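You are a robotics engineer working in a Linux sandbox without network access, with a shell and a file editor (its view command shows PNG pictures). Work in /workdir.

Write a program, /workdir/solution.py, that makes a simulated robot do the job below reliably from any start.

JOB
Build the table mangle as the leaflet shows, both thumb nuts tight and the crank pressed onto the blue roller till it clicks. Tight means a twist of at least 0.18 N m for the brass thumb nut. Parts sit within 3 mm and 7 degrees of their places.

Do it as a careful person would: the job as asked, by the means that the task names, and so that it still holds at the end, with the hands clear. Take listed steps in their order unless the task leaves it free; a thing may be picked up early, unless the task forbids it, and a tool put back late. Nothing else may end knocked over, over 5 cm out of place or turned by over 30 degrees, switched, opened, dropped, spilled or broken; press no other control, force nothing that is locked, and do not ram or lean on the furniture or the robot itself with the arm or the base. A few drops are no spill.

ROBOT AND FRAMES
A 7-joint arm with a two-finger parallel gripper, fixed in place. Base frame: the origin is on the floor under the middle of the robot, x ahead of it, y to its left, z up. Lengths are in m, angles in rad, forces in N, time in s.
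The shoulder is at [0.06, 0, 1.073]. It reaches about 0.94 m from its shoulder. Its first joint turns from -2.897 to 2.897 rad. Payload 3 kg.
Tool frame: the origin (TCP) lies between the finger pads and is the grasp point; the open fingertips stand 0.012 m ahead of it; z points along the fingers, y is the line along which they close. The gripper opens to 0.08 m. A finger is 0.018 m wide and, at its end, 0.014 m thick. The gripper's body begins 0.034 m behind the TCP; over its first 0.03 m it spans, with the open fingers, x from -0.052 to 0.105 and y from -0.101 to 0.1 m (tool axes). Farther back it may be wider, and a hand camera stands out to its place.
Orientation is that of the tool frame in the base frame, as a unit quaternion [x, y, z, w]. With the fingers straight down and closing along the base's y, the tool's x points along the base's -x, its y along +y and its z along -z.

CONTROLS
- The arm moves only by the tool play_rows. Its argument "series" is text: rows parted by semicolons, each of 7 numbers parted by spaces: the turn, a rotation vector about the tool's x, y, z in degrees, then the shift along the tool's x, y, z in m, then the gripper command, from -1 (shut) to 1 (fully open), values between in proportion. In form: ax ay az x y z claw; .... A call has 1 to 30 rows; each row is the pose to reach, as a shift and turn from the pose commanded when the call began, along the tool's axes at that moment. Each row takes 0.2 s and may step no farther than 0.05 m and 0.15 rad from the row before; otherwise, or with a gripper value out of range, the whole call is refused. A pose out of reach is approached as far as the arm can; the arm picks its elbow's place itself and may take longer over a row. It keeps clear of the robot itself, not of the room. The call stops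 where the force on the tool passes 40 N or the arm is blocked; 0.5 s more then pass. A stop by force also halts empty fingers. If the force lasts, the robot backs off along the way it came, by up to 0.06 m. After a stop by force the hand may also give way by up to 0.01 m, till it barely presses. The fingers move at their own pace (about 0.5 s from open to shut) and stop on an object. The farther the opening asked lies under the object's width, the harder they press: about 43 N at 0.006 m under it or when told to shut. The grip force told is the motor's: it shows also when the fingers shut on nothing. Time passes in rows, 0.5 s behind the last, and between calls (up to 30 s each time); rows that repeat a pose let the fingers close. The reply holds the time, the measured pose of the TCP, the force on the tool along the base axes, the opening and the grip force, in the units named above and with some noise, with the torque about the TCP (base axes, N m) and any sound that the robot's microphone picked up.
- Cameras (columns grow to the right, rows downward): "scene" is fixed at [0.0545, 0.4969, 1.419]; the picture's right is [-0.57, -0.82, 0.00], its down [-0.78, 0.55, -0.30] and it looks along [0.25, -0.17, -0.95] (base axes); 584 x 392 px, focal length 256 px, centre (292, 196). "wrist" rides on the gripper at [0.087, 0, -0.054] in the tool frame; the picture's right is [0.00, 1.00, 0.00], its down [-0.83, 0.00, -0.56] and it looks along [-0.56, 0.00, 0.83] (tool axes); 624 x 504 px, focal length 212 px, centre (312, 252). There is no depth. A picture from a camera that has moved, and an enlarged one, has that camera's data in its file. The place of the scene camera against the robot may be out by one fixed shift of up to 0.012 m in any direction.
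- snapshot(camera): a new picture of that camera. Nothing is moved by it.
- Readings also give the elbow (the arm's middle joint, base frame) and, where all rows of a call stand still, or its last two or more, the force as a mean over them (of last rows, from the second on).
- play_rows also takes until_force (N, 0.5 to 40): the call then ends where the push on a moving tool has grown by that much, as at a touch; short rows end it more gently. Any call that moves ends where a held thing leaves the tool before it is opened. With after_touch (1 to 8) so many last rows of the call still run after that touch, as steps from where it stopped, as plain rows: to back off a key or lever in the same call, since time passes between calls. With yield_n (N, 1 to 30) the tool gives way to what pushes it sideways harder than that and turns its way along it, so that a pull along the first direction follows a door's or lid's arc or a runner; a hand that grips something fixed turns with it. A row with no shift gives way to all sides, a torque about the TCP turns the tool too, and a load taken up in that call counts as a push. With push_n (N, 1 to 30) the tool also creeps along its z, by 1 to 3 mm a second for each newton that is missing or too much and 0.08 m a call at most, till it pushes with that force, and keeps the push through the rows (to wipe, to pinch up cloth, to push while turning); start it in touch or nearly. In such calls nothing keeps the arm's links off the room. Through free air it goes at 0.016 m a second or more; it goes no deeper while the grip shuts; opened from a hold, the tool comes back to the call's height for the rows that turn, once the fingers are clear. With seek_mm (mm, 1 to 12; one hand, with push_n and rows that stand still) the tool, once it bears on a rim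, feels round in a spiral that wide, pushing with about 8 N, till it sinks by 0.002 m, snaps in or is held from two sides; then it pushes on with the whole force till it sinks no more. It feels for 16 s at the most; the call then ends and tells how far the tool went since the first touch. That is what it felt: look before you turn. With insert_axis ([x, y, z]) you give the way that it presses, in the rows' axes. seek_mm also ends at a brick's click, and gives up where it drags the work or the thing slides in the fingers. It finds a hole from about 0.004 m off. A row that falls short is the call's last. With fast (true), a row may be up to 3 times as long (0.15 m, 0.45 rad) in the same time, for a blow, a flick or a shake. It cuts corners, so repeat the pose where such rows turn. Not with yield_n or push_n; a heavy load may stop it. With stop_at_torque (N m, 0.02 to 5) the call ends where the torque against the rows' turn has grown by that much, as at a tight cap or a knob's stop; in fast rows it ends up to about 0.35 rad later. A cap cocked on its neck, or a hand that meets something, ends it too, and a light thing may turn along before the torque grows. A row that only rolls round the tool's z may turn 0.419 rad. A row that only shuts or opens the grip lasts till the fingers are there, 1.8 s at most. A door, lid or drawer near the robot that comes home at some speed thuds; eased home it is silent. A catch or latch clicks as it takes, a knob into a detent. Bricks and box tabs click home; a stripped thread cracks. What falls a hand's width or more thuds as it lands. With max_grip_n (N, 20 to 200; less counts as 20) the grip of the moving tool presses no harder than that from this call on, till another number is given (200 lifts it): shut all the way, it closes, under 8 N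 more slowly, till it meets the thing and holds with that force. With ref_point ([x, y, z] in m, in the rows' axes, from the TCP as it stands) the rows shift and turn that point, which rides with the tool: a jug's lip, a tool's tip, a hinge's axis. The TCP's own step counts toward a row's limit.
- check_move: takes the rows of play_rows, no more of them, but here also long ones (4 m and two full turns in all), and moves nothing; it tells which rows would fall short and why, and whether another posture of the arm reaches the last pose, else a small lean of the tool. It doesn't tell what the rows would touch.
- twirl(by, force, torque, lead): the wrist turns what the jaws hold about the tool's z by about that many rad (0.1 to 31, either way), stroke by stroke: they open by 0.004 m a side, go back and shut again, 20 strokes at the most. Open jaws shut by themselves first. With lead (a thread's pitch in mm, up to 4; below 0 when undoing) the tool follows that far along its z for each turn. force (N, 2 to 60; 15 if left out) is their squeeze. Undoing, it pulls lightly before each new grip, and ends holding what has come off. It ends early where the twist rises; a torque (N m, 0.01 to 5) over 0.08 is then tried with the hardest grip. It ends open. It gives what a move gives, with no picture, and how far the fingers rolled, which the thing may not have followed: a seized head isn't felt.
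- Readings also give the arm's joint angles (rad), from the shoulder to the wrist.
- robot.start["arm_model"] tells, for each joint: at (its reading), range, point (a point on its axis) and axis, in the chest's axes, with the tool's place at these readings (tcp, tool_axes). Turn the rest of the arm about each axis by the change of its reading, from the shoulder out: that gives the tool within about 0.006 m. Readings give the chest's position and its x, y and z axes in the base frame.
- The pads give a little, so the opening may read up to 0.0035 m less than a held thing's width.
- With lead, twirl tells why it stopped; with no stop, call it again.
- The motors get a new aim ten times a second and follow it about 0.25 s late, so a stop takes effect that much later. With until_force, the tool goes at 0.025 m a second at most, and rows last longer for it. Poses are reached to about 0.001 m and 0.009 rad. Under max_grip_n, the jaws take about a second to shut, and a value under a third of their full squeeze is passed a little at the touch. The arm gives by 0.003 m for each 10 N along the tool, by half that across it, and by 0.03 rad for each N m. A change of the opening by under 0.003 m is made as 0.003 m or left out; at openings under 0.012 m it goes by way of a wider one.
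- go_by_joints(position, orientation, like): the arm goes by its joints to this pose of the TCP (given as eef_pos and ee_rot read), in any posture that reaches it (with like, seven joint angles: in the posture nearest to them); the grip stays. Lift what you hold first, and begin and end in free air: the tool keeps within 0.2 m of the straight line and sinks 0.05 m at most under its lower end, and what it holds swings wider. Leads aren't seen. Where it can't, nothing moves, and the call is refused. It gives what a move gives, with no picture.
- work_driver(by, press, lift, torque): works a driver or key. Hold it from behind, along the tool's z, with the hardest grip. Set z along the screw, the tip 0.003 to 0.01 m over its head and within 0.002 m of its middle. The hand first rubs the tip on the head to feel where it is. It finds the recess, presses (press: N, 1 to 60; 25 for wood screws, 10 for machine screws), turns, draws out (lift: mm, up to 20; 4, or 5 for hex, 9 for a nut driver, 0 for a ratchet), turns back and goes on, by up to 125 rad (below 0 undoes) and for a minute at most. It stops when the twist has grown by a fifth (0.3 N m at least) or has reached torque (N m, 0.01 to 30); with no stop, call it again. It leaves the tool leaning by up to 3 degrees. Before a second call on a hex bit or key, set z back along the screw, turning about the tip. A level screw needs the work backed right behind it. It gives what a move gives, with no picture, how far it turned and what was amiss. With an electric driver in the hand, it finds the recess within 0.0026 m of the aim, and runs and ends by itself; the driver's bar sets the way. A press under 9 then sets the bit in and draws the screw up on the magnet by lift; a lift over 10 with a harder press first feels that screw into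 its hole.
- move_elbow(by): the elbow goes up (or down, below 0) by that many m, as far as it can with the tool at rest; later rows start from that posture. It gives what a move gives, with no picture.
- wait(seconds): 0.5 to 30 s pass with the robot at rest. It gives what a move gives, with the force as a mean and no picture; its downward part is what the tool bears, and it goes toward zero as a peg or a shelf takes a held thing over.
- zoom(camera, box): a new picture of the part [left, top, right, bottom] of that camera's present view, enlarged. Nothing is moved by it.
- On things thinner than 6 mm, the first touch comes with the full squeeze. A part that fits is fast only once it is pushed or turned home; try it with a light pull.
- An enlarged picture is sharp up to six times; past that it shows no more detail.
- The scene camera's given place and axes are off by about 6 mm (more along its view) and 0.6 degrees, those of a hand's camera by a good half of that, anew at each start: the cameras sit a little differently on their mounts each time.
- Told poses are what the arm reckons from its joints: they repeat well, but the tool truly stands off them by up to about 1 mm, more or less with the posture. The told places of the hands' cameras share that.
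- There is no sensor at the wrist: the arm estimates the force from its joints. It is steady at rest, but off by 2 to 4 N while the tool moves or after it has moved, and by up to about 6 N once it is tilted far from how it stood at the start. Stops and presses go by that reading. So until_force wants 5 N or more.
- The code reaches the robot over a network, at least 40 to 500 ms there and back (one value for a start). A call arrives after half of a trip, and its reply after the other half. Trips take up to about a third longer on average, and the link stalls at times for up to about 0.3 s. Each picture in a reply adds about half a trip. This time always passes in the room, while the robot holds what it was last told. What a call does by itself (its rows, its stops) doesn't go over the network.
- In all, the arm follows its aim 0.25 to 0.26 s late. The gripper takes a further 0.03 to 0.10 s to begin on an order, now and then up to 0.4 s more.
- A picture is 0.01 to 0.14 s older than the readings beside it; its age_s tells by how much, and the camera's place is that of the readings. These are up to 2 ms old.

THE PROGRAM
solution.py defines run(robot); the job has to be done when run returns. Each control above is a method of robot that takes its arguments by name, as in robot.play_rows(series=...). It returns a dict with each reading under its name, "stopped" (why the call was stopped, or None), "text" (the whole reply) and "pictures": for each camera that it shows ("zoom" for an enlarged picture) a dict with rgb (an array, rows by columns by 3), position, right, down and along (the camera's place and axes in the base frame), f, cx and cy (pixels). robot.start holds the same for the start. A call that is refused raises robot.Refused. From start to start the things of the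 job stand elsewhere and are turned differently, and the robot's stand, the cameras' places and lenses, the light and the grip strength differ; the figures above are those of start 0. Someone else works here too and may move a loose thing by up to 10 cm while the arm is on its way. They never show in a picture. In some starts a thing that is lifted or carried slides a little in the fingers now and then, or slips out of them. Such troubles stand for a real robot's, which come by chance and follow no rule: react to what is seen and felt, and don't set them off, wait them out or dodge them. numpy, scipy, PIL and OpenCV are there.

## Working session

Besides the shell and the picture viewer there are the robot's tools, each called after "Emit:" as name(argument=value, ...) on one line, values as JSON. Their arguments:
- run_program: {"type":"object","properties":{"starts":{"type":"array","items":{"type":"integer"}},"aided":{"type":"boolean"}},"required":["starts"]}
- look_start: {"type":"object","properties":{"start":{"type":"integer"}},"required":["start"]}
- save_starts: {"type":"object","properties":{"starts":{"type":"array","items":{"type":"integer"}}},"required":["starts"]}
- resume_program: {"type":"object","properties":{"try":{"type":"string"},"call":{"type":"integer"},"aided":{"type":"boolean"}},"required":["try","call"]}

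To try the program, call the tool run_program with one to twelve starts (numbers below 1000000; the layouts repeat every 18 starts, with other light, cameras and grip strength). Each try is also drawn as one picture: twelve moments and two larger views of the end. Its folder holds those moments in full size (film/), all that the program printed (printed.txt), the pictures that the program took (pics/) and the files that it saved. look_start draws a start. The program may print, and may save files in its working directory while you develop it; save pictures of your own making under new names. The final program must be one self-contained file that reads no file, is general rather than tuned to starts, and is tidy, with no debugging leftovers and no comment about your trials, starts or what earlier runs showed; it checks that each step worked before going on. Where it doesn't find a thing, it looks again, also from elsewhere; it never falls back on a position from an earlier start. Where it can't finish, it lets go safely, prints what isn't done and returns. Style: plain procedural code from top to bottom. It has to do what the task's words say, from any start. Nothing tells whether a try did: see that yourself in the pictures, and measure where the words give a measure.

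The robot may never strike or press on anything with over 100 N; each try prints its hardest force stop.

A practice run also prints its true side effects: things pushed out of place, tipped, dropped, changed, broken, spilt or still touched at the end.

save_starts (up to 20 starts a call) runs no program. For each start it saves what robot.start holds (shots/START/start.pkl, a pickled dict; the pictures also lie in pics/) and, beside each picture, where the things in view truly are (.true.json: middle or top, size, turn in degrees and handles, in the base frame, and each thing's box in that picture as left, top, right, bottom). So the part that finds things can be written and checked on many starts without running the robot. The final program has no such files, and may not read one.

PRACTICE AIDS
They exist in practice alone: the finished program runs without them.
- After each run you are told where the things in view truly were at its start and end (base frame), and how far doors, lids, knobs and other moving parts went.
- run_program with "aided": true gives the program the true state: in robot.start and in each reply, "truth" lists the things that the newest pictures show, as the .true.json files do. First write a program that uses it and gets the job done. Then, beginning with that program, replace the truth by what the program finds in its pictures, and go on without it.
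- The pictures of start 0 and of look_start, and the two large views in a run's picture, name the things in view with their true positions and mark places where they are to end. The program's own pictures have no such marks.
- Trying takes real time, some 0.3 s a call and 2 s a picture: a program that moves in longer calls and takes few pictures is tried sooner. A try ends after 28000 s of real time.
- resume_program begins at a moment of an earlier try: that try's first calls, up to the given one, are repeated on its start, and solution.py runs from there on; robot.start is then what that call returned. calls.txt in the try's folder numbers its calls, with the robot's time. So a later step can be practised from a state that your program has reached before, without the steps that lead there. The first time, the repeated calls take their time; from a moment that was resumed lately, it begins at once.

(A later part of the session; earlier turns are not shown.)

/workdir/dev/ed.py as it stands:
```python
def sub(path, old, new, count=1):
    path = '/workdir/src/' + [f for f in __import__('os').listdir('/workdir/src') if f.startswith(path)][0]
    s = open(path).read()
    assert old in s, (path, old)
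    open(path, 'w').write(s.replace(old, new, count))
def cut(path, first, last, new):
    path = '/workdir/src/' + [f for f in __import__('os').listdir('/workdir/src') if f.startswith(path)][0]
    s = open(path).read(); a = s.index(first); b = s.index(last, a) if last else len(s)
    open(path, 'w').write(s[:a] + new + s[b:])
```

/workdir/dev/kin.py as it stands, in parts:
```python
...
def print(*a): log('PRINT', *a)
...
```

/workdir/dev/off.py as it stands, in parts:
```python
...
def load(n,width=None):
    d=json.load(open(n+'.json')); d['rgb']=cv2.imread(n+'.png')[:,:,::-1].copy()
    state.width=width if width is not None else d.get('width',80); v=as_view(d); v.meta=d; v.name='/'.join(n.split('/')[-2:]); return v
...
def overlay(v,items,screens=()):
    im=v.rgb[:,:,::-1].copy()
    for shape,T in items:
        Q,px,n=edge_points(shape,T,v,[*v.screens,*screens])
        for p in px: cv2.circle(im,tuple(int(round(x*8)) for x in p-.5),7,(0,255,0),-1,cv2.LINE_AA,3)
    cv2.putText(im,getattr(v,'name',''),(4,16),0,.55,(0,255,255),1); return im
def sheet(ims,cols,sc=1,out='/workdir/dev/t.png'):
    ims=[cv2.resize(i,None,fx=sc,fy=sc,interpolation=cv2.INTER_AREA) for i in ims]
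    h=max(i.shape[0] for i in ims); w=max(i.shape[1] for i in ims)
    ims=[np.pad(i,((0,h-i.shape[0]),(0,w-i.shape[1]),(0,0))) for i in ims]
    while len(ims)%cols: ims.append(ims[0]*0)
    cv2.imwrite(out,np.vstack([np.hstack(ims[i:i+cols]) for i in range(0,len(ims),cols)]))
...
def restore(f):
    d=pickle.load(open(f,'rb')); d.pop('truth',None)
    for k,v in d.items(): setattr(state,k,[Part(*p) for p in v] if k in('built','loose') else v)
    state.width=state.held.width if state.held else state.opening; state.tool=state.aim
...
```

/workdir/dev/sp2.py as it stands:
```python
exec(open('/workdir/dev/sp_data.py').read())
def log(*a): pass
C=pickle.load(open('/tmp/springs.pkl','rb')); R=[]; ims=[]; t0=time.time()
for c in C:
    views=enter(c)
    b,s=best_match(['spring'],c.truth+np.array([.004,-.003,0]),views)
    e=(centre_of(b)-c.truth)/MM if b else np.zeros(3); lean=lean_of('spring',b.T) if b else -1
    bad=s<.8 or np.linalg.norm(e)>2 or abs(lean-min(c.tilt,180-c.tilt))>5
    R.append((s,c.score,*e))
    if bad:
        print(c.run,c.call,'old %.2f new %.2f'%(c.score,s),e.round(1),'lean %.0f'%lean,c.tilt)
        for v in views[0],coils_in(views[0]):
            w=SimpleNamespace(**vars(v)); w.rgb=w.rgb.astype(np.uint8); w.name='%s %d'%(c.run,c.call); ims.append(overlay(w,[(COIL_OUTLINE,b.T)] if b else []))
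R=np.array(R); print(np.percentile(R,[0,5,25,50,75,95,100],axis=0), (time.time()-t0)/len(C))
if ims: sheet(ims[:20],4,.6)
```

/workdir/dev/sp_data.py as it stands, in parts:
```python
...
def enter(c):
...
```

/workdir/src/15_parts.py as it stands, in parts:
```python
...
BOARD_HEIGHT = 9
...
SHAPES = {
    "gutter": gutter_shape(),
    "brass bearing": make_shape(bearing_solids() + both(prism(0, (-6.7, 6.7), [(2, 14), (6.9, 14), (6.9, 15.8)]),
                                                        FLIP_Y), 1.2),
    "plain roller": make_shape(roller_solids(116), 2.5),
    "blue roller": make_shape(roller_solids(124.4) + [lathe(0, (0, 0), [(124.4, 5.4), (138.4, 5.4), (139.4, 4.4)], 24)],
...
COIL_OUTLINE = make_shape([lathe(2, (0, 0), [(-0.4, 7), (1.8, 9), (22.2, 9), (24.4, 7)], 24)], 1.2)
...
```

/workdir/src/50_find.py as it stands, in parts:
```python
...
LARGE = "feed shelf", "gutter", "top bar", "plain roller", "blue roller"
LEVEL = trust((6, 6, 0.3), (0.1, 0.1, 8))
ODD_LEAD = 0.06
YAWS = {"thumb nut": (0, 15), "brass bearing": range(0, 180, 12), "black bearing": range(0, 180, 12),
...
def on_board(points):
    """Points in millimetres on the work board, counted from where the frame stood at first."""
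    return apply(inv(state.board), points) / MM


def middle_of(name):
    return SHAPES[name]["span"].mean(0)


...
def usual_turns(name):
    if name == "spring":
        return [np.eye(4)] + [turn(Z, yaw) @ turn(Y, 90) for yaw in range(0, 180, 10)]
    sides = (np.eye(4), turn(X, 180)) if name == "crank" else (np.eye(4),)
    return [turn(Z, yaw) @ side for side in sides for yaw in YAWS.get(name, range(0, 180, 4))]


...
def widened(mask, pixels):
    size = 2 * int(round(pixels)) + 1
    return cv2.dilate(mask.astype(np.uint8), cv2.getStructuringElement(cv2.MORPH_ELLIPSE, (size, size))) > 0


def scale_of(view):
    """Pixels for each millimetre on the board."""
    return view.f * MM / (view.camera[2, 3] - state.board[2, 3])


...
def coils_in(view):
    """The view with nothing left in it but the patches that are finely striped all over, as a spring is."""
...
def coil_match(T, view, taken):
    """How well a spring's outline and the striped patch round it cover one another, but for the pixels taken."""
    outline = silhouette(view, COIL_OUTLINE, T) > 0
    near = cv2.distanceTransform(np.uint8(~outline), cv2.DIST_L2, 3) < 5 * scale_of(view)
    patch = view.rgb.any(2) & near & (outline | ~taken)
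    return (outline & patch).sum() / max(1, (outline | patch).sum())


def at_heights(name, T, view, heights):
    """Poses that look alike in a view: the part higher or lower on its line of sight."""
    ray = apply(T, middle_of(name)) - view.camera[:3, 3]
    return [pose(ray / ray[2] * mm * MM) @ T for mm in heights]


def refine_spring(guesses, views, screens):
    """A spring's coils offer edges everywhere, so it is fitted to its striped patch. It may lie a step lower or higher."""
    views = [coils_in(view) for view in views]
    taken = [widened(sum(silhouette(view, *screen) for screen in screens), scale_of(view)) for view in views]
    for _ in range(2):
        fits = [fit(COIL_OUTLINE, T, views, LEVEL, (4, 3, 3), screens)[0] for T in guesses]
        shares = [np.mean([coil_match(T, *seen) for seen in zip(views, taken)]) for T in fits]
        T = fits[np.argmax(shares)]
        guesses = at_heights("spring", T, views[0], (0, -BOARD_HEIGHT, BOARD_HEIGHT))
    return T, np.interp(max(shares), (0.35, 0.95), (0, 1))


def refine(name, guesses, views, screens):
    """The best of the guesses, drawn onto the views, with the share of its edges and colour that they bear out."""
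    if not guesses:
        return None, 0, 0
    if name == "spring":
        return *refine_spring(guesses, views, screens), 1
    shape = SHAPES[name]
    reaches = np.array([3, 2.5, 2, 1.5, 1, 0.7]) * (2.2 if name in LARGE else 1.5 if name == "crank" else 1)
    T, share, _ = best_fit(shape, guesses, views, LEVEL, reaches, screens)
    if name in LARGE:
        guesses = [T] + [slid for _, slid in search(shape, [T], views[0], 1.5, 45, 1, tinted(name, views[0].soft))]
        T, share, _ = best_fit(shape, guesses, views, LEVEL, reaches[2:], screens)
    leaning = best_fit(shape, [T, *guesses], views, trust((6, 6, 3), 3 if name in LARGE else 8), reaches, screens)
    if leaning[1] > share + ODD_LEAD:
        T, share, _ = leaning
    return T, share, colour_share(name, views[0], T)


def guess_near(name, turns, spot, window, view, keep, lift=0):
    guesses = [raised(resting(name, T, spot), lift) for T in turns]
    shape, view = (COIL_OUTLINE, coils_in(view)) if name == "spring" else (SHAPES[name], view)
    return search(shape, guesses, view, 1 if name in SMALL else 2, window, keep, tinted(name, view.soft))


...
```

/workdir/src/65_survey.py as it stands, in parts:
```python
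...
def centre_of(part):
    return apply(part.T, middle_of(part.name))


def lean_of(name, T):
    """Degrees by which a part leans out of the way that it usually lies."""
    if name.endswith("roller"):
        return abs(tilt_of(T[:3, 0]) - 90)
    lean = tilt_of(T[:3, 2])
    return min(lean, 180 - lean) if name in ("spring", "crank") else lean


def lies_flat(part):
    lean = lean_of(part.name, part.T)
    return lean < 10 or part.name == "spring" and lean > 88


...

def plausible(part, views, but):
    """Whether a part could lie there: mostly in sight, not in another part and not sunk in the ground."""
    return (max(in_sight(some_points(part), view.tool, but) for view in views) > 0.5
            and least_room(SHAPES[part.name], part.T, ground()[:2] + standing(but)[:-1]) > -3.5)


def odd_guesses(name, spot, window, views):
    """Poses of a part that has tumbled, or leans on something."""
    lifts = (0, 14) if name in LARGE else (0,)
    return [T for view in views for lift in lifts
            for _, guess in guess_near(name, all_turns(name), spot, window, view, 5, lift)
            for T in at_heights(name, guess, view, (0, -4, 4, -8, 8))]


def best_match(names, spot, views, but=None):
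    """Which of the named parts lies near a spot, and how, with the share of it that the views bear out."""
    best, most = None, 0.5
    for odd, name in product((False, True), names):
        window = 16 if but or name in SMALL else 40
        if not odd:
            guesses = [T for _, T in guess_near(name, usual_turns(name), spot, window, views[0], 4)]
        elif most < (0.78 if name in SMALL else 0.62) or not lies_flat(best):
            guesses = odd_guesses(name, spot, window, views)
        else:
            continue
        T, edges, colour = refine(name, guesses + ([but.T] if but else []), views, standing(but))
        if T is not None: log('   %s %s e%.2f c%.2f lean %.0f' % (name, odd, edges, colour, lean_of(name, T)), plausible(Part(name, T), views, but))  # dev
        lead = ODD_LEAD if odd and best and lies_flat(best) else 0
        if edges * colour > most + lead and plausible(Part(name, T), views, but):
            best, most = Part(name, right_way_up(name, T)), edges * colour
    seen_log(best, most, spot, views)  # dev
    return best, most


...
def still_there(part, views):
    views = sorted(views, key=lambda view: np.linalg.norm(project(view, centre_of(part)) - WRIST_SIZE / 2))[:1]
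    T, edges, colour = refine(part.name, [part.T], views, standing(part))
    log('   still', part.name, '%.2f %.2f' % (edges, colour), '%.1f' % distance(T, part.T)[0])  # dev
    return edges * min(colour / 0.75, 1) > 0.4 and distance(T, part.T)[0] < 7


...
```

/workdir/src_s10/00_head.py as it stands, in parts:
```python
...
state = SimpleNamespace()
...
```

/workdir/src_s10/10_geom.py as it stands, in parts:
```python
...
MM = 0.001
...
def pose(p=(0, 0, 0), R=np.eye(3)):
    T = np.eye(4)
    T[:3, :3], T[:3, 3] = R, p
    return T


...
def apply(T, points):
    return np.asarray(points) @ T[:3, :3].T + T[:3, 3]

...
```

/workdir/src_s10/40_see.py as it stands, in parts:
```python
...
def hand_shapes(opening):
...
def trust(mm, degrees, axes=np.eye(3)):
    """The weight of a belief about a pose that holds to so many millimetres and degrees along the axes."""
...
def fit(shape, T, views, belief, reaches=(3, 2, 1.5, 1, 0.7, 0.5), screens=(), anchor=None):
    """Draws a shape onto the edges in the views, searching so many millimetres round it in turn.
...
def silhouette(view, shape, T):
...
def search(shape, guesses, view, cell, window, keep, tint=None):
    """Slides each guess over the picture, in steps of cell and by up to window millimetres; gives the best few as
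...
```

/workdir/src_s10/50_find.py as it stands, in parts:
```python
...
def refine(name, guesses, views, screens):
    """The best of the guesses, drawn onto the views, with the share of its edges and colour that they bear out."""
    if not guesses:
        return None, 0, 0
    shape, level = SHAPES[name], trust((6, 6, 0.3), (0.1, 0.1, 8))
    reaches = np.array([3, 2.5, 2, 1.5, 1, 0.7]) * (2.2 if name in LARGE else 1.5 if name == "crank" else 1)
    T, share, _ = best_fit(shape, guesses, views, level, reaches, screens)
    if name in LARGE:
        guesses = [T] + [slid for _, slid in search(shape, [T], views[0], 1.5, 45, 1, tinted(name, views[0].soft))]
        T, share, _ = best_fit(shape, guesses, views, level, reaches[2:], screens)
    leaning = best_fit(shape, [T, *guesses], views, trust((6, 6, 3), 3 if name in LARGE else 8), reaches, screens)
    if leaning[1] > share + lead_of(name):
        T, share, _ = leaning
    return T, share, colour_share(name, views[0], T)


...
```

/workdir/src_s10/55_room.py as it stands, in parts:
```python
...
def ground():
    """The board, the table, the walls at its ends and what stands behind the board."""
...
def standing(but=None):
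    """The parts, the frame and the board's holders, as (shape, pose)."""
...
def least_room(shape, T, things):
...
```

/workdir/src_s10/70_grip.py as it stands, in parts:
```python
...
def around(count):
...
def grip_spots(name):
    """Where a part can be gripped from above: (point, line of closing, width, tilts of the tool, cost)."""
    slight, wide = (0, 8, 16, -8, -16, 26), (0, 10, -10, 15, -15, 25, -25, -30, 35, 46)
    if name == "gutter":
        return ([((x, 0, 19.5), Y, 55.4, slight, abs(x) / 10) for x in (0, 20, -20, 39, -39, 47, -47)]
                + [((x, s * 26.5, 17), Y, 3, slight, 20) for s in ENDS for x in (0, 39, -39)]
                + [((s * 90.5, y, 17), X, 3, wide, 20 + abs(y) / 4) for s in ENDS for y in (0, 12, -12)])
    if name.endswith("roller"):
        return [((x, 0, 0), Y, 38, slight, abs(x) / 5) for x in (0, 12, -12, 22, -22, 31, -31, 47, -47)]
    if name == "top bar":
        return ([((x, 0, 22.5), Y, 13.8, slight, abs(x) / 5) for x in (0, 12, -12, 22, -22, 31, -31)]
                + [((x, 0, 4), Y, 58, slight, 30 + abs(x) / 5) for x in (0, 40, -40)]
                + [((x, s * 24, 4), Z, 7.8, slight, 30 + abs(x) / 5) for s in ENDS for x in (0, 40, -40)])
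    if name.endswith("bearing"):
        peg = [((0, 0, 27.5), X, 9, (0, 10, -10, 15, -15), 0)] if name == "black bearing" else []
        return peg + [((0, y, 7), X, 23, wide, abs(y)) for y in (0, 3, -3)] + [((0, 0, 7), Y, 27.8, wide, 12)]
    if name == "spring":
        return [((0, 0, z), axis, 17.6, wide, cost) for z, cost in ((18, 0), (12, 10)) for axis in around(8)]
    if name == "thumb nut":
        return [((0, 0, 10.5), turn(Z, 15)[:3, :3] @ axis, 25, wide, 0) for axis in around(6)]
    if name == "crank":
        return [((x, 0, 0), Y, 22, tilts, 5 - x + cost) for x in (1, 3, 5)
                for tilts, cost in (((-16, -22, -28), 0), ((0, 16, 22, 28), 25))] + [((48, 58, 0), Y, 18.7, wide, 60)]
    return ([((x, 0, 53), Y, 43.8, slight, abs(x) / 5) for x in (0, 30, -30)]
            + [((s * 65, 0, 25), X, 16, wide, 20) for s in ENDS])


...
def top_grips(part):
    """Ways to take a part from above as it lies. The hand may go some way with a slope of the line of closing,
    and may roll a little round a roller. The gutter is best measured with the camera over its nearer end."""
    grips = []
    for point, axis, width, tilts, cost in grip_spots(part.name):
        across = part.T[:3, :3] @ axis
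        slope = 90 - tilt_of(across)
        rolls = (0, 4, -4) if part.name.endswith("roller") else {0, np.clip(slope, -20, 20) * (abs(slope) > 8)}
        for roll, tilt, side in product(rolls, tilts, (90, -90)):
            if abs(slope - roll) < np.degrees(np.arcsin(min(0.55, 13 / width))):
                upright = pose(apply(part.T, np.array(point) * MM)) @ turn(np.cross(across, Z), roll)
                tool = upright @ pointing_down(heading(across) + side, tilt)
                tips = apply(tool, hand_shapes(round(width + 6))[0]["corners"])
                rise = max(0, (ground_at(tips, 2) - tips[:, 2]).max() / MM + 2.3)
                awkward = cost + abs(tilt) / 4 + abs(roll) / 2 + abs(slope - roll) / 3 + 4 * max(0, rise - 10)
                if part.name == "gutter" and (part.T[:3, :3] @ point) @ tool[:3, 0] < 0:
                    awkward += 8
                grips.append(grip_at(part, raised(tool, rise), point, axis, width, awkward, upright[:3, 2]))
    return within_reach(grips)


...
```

```bash
cd /workdir && cat > dev/sp4.py <<'E'
exec(open('/workdir/dev/sp_data.py').read())
C=[c for c in pickle.load(open('/tmp/springs.pkl','rb')) if (c.run,c.call) in [('036_start77',725),('036_start77',729),('030_start7',38),('036_start83',512)]]; ims=[]
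_r=refine
def refine(*a):
    r=_r(*a); last.append(r[0]); print('  refine',r[1],((apply(r[0],middle_of('spring'))-c.truth)/MM).round(1), least_room(SHAPES['spring'],r[0],ground()[:2]+standing()[:-1])); return r
for c in C:
    views=enter(c); last=[]; print(c.run,c.call)
    b,s=best_match(['spring'],c.truth+np.array([.004,-.003,0]),views)
    for v in views:
      for u in v,coils_in(v):
        w=SimpleNamespace(**vars(u)); w.rgb=w.rgb.astype(np.uint8); w.name='%s %d'%(c.run,c.call); ims.append(overlay(w,[(COIL_OUTLINE,last[0])]))
sheet(ims,4,.6)
E
python dev/sp4.py
```

```text
030_start7 38
  refine 0.21537956836139266 [-1.3 -4.3 10.7] 10.368083867707684
   spring False e0.22 c1.00 lean 0 True
  refine 0.20849891491220657 [-0.1 -2.   5.6] 4.57450953632867
   spring True e0.21 c1.00 lean 6 True
036_start77 725
  refine 0.8984275384368151 [ 0.5 -0.4 -3.2] -3.501393770609998
   spring False e0.90 c1.00 lean 90 False
  refine 0.899967442047336 [ 0.8 -0.3 -4.1] -4.491491151976744
   spring True e0.90 c1.00 lean 89 False
036_start77 729
  refine 0.9005402773307135 [ 0.  -0.4 -3.8] -4.497012051639628
   spring False e0.90 c1.00 lean 90 False
  refine 0.9020530647268956 [ 0.1 -0.2 -4.5] -4.495391106856544
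   spring True e0.90 c1.00 lean 89 False
036_start83 512
  refine 0.6902127737667498 [-1.3 -0.3 -2.3] -2.0580334516054255
   spring False e0.69 c1.00 lean 90 True
  refine 0.6881636440659593 [-1.4 -0.4 -2.1] -2.2564194912893414
   spring True e0.69 c1.00 lean 88 True
```

View /workdir/dev/t.png

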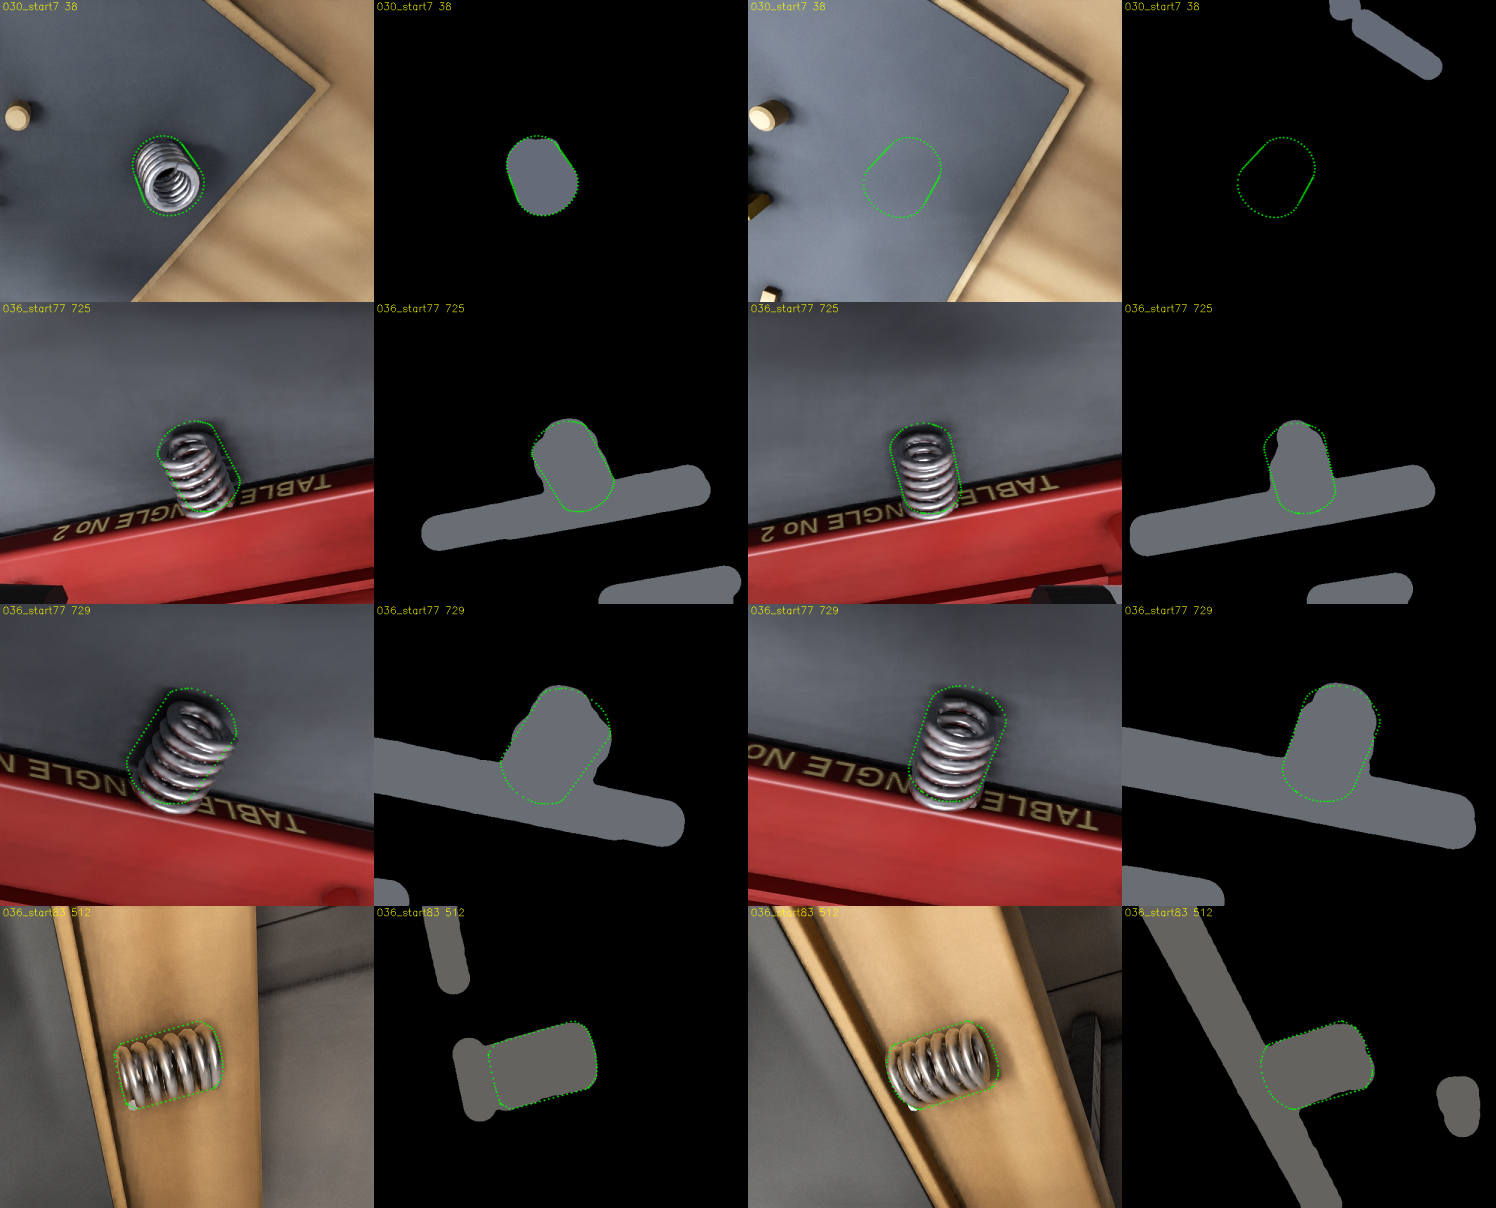

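```bash
cd /workdir && cat > /tmp/e4.py <<'E'
exec(open('/workdir/dev/ed.py').read())
sub('50','views, LEVEL, (4, 3, 3), screens)[0]','views, 100 * LEVEL, (4, 3, 3), screens)[0]'.replace('100 * LEVEL','belief'))
sub('50','''    for _ in range(2):
        fits = [fit(COIL''','''    belief = trust((6, 6, 0.03), (0.02, 0.02, 8))
    for _ in range(2):
        fits = [fit(COIL''')
sub('50','LEVEL = trust((6, 6, 0.3), (0.1, 0.1, 8))\n','')
sub('50','    shape = SHAPES[name]\n    reaches','    shape, level = SHAPES[name], trust((6, 6, 0.3), (0.1, 0.1, 8))\n    reaches')
sub('50','views, LEVEL, reaches, screens','views, level, reaches, screens')
sub('50','views, LEVEL, reaches[2:]','views, level, reaches[2:]')
E
python /tmp/e4.py; python dev/sp2.py; cat > dev/sp5.py <<'E'
exec(open('/workdir/dev/off.py').read())
import re
def log(*a): out.append(a)
R=[]
for f in sorted(glob.glob('runs/03[3-6]_*/wide*_0.json')):
    d=os.path.dirname(f); c=int(re.search(r'wide(\d+)',f).group(1))
    if not os.path.exists('%s/cp%03d.pkl'%(d,c)): continue
    state.board=None; restore('%s/cp%03d.pkl'%(d,c))
    if state.board is None: state.board=state.frame
    views=[load('%s/wide%03d_%d'%(d,c,i)) for i in range(3)]
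    for p in state.loose:
        if p.name=='spring':
            out=[]; ok=still_there(p,views); print(os.path.basename(d),c,ok,out[0][2:],on_board(centre_of(p)).round(),'%.1f'%scale_of(views[0]))
E
python dev/sp5.py | awk 'NR%2==1' | head -70
```

```text
030_start14 46 old 0.64 new 0.71 [-0.2 -1.  -0.1] lean 0 0
030_start7 38 old 0.50 new 0.50 [0. 0. 0.] lean -1 0
033_start58 54 old 0.67 new 0.96 [ 1.6 -0.1 -1.4] lean 0 0
035_start74 46 old 0.69 new 0.98 [-1.3  1.7 -0.5] lean 0 0
036_start77 463 old 0.85 new 0.80 [ 0.4 -0.3  0.2] lean 0 0
036_start77 725 old 0.69 new 0.87 [-1.3 -1.9  0.3] lean 90 90
036_start77 729 old 0.70 new 0.85 [-1.5 -2.4  0.6] lean 90 90
036_start83 512 old 0.76 new 0.66 [-1.6 -0.9 -0.4] lean 90 90
036_start83 529 old 0.78 new 0.82 [-0.1 -0.8  1.4] lean 21 0
[[ 0.5   0.5  -1.63 -2.42 -1.64]
 [ 0.81  0.5  -1.28 -1.41 -1.13]
 [ 0.92  0.69 -0.56 -0.79 -0.24]
 [ 0.94  0.76  0.   -0.12  0.16]
 [ 0.97  0.83  0.54  0.35  0.42]
 [ 0.99  0.88  1.17  1.11  0.88]
 [ 1.    0.9   1.62  1.66  1.39]] 0.3780169641816771
033_start58 321 False ('0.07 1.00', '9.9') [-208. -282.   10.] 1.1
033_start65 102 False ('0.69 1.00', '10.0') [-332. -299.   -0.] 1.1
033_start68 293 False ('0.92 1.00', '9.1') [-171.  -61.   12.] 1.1
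033_start68 399 True ('1.00 1.00', '2.9') [-171.  -61.   12.] 1.1
033_start68 464 False ('0.89 1.00', '11.1') [-171.  -61.   12.] 1.1
033_start68 500 False ('0.93 1.00', '9.1') [-171.  -61.   12.] 1.1
033_start68 539 False ('0.87 1.00', '9.7') [-171.  -61.   12.] 1.1
033_start68 581 False ('0.91 1.00', '10.4') [-171.  -61.   12.] 1.1
035_start82 100 False ('0.91 1.00', '9.0') [ -46. -122.   12.] 1.1
035_start82 137 False ('0.81 1.00', '10.3') [ -46. -122.   12.] 1.1
035_start82 143 False ('0.95 1.00', '9.1') [ -46. -122.   12.] 1.1
035_start82 149 False ('0.90 1.00', '9.0') [ -46. -122.   12.] 1.1
035_start82 172 False ('0.95 1.00', '9.7') [ -46. -122.   12.] 1.1
035_start82 178 False ('0.94 1.00', '9.1') [ -46. -122.   12.] 1.1
035_start82 184 False ('0.89 1.00', '9.0') [ -46. -122.   12.] 1.1
035_start82 195 True ('0.82 1.00', '0.8') [ -46. -122.   12.] 1.1
035_start82 201 True ('0.93 1.00', '0.7') [ -46. -122.   12.] 1.1
035_start82 207 False ('0.88 1.00', '9.0') [ -46. -122.   12.] 1.1
036_start77 330 True ('0.78 1.00', '1.3') [-407. -130.   12.] 1.1
036_start77 350 False ('0.87 1.00', '10.0') [-407. -130.   12.] 1.1
036_start77 449 False ('0.80 1.00', '9.7') [-407. -130.   12.] 1.1
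036_start82 269 False ('0.76 1.00', '11.1') [-170.  -63.   12.] 1.1
036_start83 112 False ('0.89 1.00', '11.0') [-170.  -62.   11.] 1.1
```

```bash
cd /workdir && cat > /tmp/e5.py <<'E'
exec(open('/workdir/dev/ed.py').read())
cut('50','def at_heights','def refine(','''def refine_spring(guesses, views, screens):
    """A spring's coils offer edges everywhere, so it is fitted to its striped patch."""
    views = [coils_in(view) for view in views]
    taken = [widened(sum(silhouette(view, *screen) for screen in screens), scale_of(view)) for view in views]
    fits = [fit(COIL_OUTLINE, T, views, trust((6, 6, 0.03), (0.02, 0.02, 8)), (4, 3, 3, 3), screens)[0] for T in guesses]
    shares = [np.mean([coil_match(T, *seen) for seen in zip(views, taken)]) for T in fits]
    return fits[np.argmax(shares)], np.interp(max(shares), (0.35, 0.95), (0, 1)), 1


''')
sub('50','return *refine_spring(guesses, views, screens), 1','return refine_spring(guesses, views, screens)')
sub('65','def plausible','''def at_heights(name, T, view, heights):
    """Poses that look alike in a view: the part higher or lower on its line of sight."""
    ray = apply(T, middle_of(name)) - view.camera[:3, 3]
    return [pose(ray / ray[2] * mm * MM) @ T for mm in heights]


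def plausible''')
sub('65','''def odd_guesses(''','''def usual_guesses(name, spot, window, view):
    """Poses of a part that lies as it is wont to; a spring is tried a step lower and higher too."""
    heights = (0, -BOARD_HEIGHT, BOARD_HEIGHT) if name == "spring" else (0,)
    return [T for _, guess in guess_near(name, usual_turns(name), spot, window, view, 4)
            for T in at_heights(name, guess, view, heights)]


def odd_guesses(''')
sub('65','guesses = [T for _, T in guess_near(name, usual_turns(name), spot, window, views[0], 4)]','guesses = usual_guesses(name, spot, window, views[0])')
sub('65','lead = ODD_LEAD if odd and best and lies_flat(best) else 0','lead = ODD_LEAD * (2 if name == "spring" else 1) if odd and best and lies_flat(best) else 0')
# grips
sub('70','''        return [((0, 0, z), axis, 17.6, wide, cost) for z, cost in ((18, 0), (12, 10)) for axis in around(8)]''',
'''        return [((0, 0, z), axis, 17.2, wide, cost) for z, cost in ((21, 3), (18, 0), (12, 10)) for axis in around(8)]''')
sub('70','peg = [((0, 0, 27.5), X, 9,','peg = [((0, 0, 28.7), X, 9,')
sub('70','''        rolls = (0, 4, -4) if part.name.endswith("roller") else {0, np.clip(slope, -20, 20) * (abs(slope) > 8)}
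''','''        rolls = (0, 4, -4) if part.name.endswith("roller") else {0, np.clip(slope, -20, 20) * (abs(slope) > 8)}
        if part.name == "spring":
            rolls, tilts = (0,) * int(abs(slope) < 12), (0,) if lean_of(part.name, part.T) < 5 and point[2] > 12 else tilts
''')
sub('70','hand_shapes(round(width + 6))[0]["corners"])','hand_shapes(round(width + (24 if roll else 6)))[0]["corners"])')
E
python /tmp/e5.py; python dev/sp2.py; python dev/sp5.py | awk 'NR%2==1' | head -70; cat dev/kin.py
```

```text
030_start14 46 old 0.64 new 0.71 [-0.4 -1.3 -0.1] lean 0 0
030_start7 38 old 0.50 new 0.50 [0. 0. 0.] lean -1 0
033_start58 54 old 0.67 new 0.96 [ 1.6 -0.1 -1.4] lean 0 0
035_start74 46 old 0.69 new 0.98 [-1.3  1.7 -0.5] lean 0 0
036_start77 463 old 0.85 new 0.80 [ 0.4 -0.3  0.2] lean 0 0
036_start77 725 old 0.69 new 0.87 [-1.4 -1.9  0.3] lean 90 90
036_start77 729 old 0.70 new 0.86 [-0.5 -2.1 -1. ] lean 90 90
036_start83 512 old 0.76 new 0.66 [-1.6 -1.  -0.4] lean 90 90
036_start83 529 old 0.78 new 0.74 [ 0.1 -0.7 -0.5] lean 0 0
[[ 0.5   0.5  -1.63 -2.12 -1.63]
 [ 0.79  0.5  -1.29 -1.41 -1.17]
 [ 0.92  0.69 -0.55 -0.8  -0.28]
 [ 0.94  0.76  0.03 -0.15  0.13]
 [ 0.97  0.83  0.53  0.36  0.35]
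 [ 0.99  0.88  1.18  1.09  0.67]
 [ 1.    0.9   1.59  1.67  1.12]] 0.5441375026455173
033_start58 321 False ('0.05 1.00', '0.8') [-208. -282.   10.] 1.1
033_start65 102 True ('0.64 1.00', '1.0') [-332. -299.   -0.] 1.1
033_start68 293 True ('0.91 1.00', '2.5') [-171.  -61.   12.] 1.1
033_start68 399 True ('1.00 1.00', '2.9') [-171.  -61.   12.] 1.1
033_start68 464 True ('0.86 1.00', '3.1') [-171.  -61.   12.] 1.1
033_start68 500 True ('0.92 1.00', '2.5') [-171.  -61.   12.] 1.1
033_start68 539 True ('0.82 1.00', '3.8') [-171.  -61.   12.] 1.1
033_start68 581 True ('0.90 1.00', '2.7') [-171.  -61.   12.] 1.1
035_start82 100 True ('0.83 1.00', '0.2') [ -46. -122.   12.] 1.1
035_start82 137 True ('0.78 1.00', '0.8') [ -46. -122.   12.] 1.1
035_start82 143 True ('0.93 1.00', '0.9') [ -46. -122.   12.] 1.1
035_start82 149 True ('0.87 1.00', '0.2') [ -46. -122.   12.] 1.1
035_start82 172 True ('0.92 1.00', '0.5') [ -46. -122.   12.] 1.1
035_start82 178 True ('0.93 1.00', '0.8') [ -46. -122.   12.] 1.1
035_start82 184 True ('0.86 1.00', '0.0') [ -46. -122.   12.] 1.1
035_start82 195 True ('0.82 1.00', '0.8') [ -46. -122.   12.] 1.1
035_start82 201 True ('0.94 1.00', '0.7') [ -46. -122.   12.] 1.1
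035_start82 207 True ('0.85 1.00', '0.3') [ -46. -122.   12.] 1.1
036_start77 330 True ('0.79 1.00', '1.2') [-407. -130.   12.] 1.1
036_start77 350 True ('0.82 1.00', '1.3') [-407. -130.   12.] 1.1
036_start77 449 True ('0.78 1.00', '0.1') [-407. -130.   12.] 1.1
036_start82 269 True ('0.74 1.00', '1.3') [-170.  -63.   12.] 1.1
036_start83 112 True ('0.84 1.00', '0.9') [-170.  -62.   11.] 1.1
"""offline planning test: python dev/kin.py layout [seed] [drops]"""
exec(open('/workdir/dev/off.py').read())
import sys, traceback
L = int(sys.argv[1]); seed = int(sys.argv[2]) if len(sys.argv) > 2 else 0; drops = int(sys.argv[3]) if len(sys.argv) > 3 else 0
rng = np.random.default_rng(seed * 100 + L); LOG = []
def log(*a):
    s = ' '.join(map(str, a)); LOG.append(s)
    if os.environ.get('V'): print(s)
def settle(name, T):
    pts = SHAPES[name]['corners']; com = np.mean([s.mean(0) for s in SHAPES[name]['solids'][:1]], 0) if name in ('top bar', 'feed shelf', 'thumb nut') else middle_of(name)
    if name == 'black bearing': com = np.array([0, 0, .008])
    if name == 'crank': com = np.array([.022, .028, 0])
    eq = ConvexHull(pts).equations; d = -T[2, :3]
    for _ in range(30):
        t = -(eq[:, :3] @ com + eq[:, 3]) / np.maximum(eq[:, :3] @ d, 1e-9); d = eq[t.argmin(), :3]
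    R = Rotation.align_vectors([-Z], [T[:3, :3] @ d])[0].as_matrix()
    T2 = pose(R=R) @ T
    if name.endswith('roller'): T2 = turn(Z, heading(T2[:, 0]))
    if name == 'spring' and T2[2, 2] < -.5: T2 = T2 @ turn(X, 180)
    return resting(name, T2, apply(T, middle_of(name)))
S = pickle.load(open(f'/workdir/shots/{L}/start.pkl', 'rb'))
things = {}
for cam in 'scene', 'wrist':
    for t in json.load(open(f'/workdir/shots/{L}/pics/000_{cam}.true.json'))['things']: things[(t['name'], tuple(t['centre']))] = t
class Refused(Exception): pass
class Fake:
    start = S; Refused = Refused; w = None; n = 0
    def reply(s, T, q, width, **k):
        return dict({'eef_pos': T[:3, 3], 'ee_rot': Rotation.from_matrix(T[:3, :3]).as_quat(), 'joint angles': q, 'grip_width': width * MM, 'ft_force': [0, 0, 0], 'ft_torque': [0, 0, .5 * (state.opening == 0)], 'text': 'heard: snap\n' * (len(state.built) == 12 and not state.heard), 'stopped': None}, **k)
    def play_rows(s, series, **o):
        rows = [np.array(r.split(), float) for r in series.split(';')]; q = state.joints; T = state.aim
        for r in rows:
            T1 = state.aim @ pose(r[3:6], Rotation.from_rotvec(np.radians(r[:3])).as_matrix())
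            mm, dg = distance(T, T1); assert mm < 50.01 and dg < 8.6, (mm, dg)
            q1, m = track([T1], q); s.n += 1
            if m < -0.0: log('!! LIMIT', q1.round(2), on_board(T1[:3, 3]).round()); return s.reply(T, q, state.width, text='out of reach')
            q, T = q1, T1
            room = least_room(PALM, T, ground() + [(FRAME, state.frame)] + placed(state.built + state.loose))
            if room < 0.5: log('!! PALM %.1f' % room, on_board(T[:3, 3]).round())
            if state.held and drops and 'until_force' not in o and len(rows) > 2 and rng.random() < drops / 450:
                name = state.held.name; P = T @ state.held.T; h = on_board(P[:3, 3])[2]
                for _ in range(200):
                    spot = apply(P, middle_of(name)) + np.r_[rng.normal(0, (10 + h / 4 + _) * MM, 2), 0]
                    R = pose(R=Rotation.from_rotvec(rng.normal(0, min(h / 100, 2) * (1 if name in SMALL or name == 'crank' else .25), 3)).as_matrix()) @ P
                    Q = settle(name, pose(spot - R[:3, :3] @ middle_of(name), R[:3, :3]))
                    if least_room(SHAPES[name], Q, standing() + ground()[2:]) > -1 and on_board(spot)[1] > -300: break
                HIDDEN.append(Part(name, Q)); log('!  DROP', name, on_board(spot).round(), 'lean %.0f' % lean_of(name, Q))
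                return s.reply(T, q, 0, stopped='left', text='left the tool')
        return s.reply(T, q, max(state.opening, s.w) if state.opening == 0 else state.opening)
    def move_elbow(s, by): return s.reply(state.aim, elbow_up(state.aim)[0][0], state.width)
    def go_by_joints(s, position, orientation, like): log('!  SWING', np.round(like, 1), state.joints.round(1)); return s.reply(pose(position, Rotation.from_quat(orientation).as_matrix()), np.array(like), state.width)
    def wait(s, seconds): return s.reply(state.aim, state.joints, state.width)
    def twirl(s, **k): return s.reply(state.aim, state.joints, 38, stopped='twist')
robot = Fake(); begin(robot)
F = [t for t in things.values() if 'frame' in t['name']][0]
state.frame = state.board = pose([*F['centre'][:2], .729]) @ turn(Z, F['yaw']) @ shift(0, 9, 0)
state.leaflet = [(LEAFLET_STAND, state.board @ shift(40, 110, -9))]
HIDDEN = []
for t in things.values():
    n = NAME.get(t['name'], t['name'])
    if n not in SHAPES: continue
    R = turn(Z, t['yaw'] + 90 * n.endswith('roller'))
    if n == 'blue roller': R = state.frame @ turn(Z, 0); R = pose(R=R[:3, :3])
    if n == 'crank': R = turn(Z, t['yaw'] + 90 * seed) @ turn(X, 180 * (seed % 2))
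    elif not n.endswith('roller'): R = R @ turn(X if n != 'top bar' else Y, t['tilt'])
    T = resting(n, R, np.array(t['centre'])); HIDDEN.append(Part(n, T))
names = [s.name for s in STEPS]
for p in HIDDEN: names.remove(p.name)
for n in names:
    while True:
        T = resting(n, turn(Z, rng.uniform(0, 360)), apply(state.board, np.array([rng.uniform(-380, 100), rng.uniform(-260, -100), 0]) * MM))
        if least_room(SHAPES[n], T, placed(HIDDEN)) > 8: HIDDEN.append(Part(n, T)); break
def photo(*a): return SimpleNamespace(camera=state.tool @ CAMERA, screens=[])
def find_frame(): glide(state.board @ shift(0, -60, 290) @ pointing_down(-90))
def survey():
    state.opening = 80; survey_views((0, -70, 70)[state.surveys % 3]); state.surveys += 1
    while HIDDEN:
        p = HIDDEN.pop()
        if p.name not in LARGE: look_at(centre_of(p), 36, needed=False)
        state.loose.append(p)
    state.unfound = missing()
def locate(part):
    look_at(centre_of(part), radius_of(part.name) + 10, part)
    if getattr(part, 'seen', 0) == 0 and part in PUT: part.T = settle(part.name, part.T); log('   lies', part.name, 'lean %.0f' % lean_of(part.name, part.T)); PUT.remove(part)
    return True
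PUT = []; _put = put_down
def put_down(): _put(); PUT.append(state.loose[-1])
def check_again(part): return np.eye(4)
def look_in_hand(): pass
def frame_from_here(m, f): return f
_close = close_on
def close_on(tool, back, width): robot.w = width; _close(tool, back, width)
def measure(part, step):
    if part.name == 'crank': part.T = state.frame @ step.place @ turn(X, -90)
    if part.name == 'brass bearing': part.T = state.frame @ step.place
    look_at(centre_of(part), radius_of(part.name) + (22 if part.name in SMALL else 0), part); return np.zeros(3), 0
def standing_out(v): return None
def frame_in(*a): return state.frame, 1
def fit(shape, T, *a, **k): return T, 1, None
def best_fit(shape, G, *a, **k): return G[0], 1, None
def search(*a): return []
def show(*a): pass
def keep_views(*a): pass
_off = off_its_peg
def off_its_peg(step): _off(step); OFF.append(1); return len(OFF) % 2
OFF = []
def after_slip(step): state.slipped = None
def print(*a): log('PRINT', *a)
def checkpoint(*a):
    if 'DETOUR' in (LOG or [''])[-1] or 'TROUBLE' in (LOG or [''])[-1]:
        d = {k: getattr(state, k) for k in ('mount','frame','aim','opening','focal','arm','shoulder','way_back','faults','surveys','unfound','joints','leaflet','board')}
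        d.update(built=[(p.name, p.T) for p in state.built], loose=[(p.name, p.T) for p in state.loose], held=state.held, goal=GOAL[-1])
        pickle.dump(d, open(f'/tmp/kin_{L}_{seed}.pkl', 'wb'))
        if sum('no clear way' in s or 'cannot get' in s or 'no free' in s for s in LOG if s.startswith('TROUBLE')) > 0: raise Exception('stuck ' + [s for s in LOG if s.startswith('=====')][-1])
GOAL = []; _travel = travel
def travel(g, *a): GOAL.append(g); _travel(g, *a)
import builtins; t0 = time.time()
def log(*a):
    s = ' '.join(map(str, a)); LOG.append(s)
    if os.environ.get('V'): builtins.print(s)
try:
    find_frame()
    for k in range(len(STEPS)):
        carry_out(k)
        if k in (4, 12): slide_roller(state.built[4], 0.5); follow_frame()
    inspect(); clear_hand(); res = 'OK'
except Trouble as e: res = 'FAIL %s' % e
except Exception: res = 'CRASH ' + traceback.format_exc()[-(700 if 'stuck' not in traceback.format_exc()[-60:] else 45):].strip()
builtins.print('#', L, seed, res, 'rows', robot.n, 'cpu %.0f' % (time.time() - t0), 'detours', sum('DETOUR' in s for s in LOG), 'putdowns', [' '.join(s.split()[2:4]) for s in LOG if s.startswith('put down')],
    'seat', [float(s.split()[-1]) for s in LOG if s.startswith('seat room') and float(s.split()[-1]) < 4])
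for s in [s for s in LOG if s.startswith('!') or s.startswith('TROUBLE') and 'slipped' not in s][:5]: builtins.print('     ', s[:150])
```

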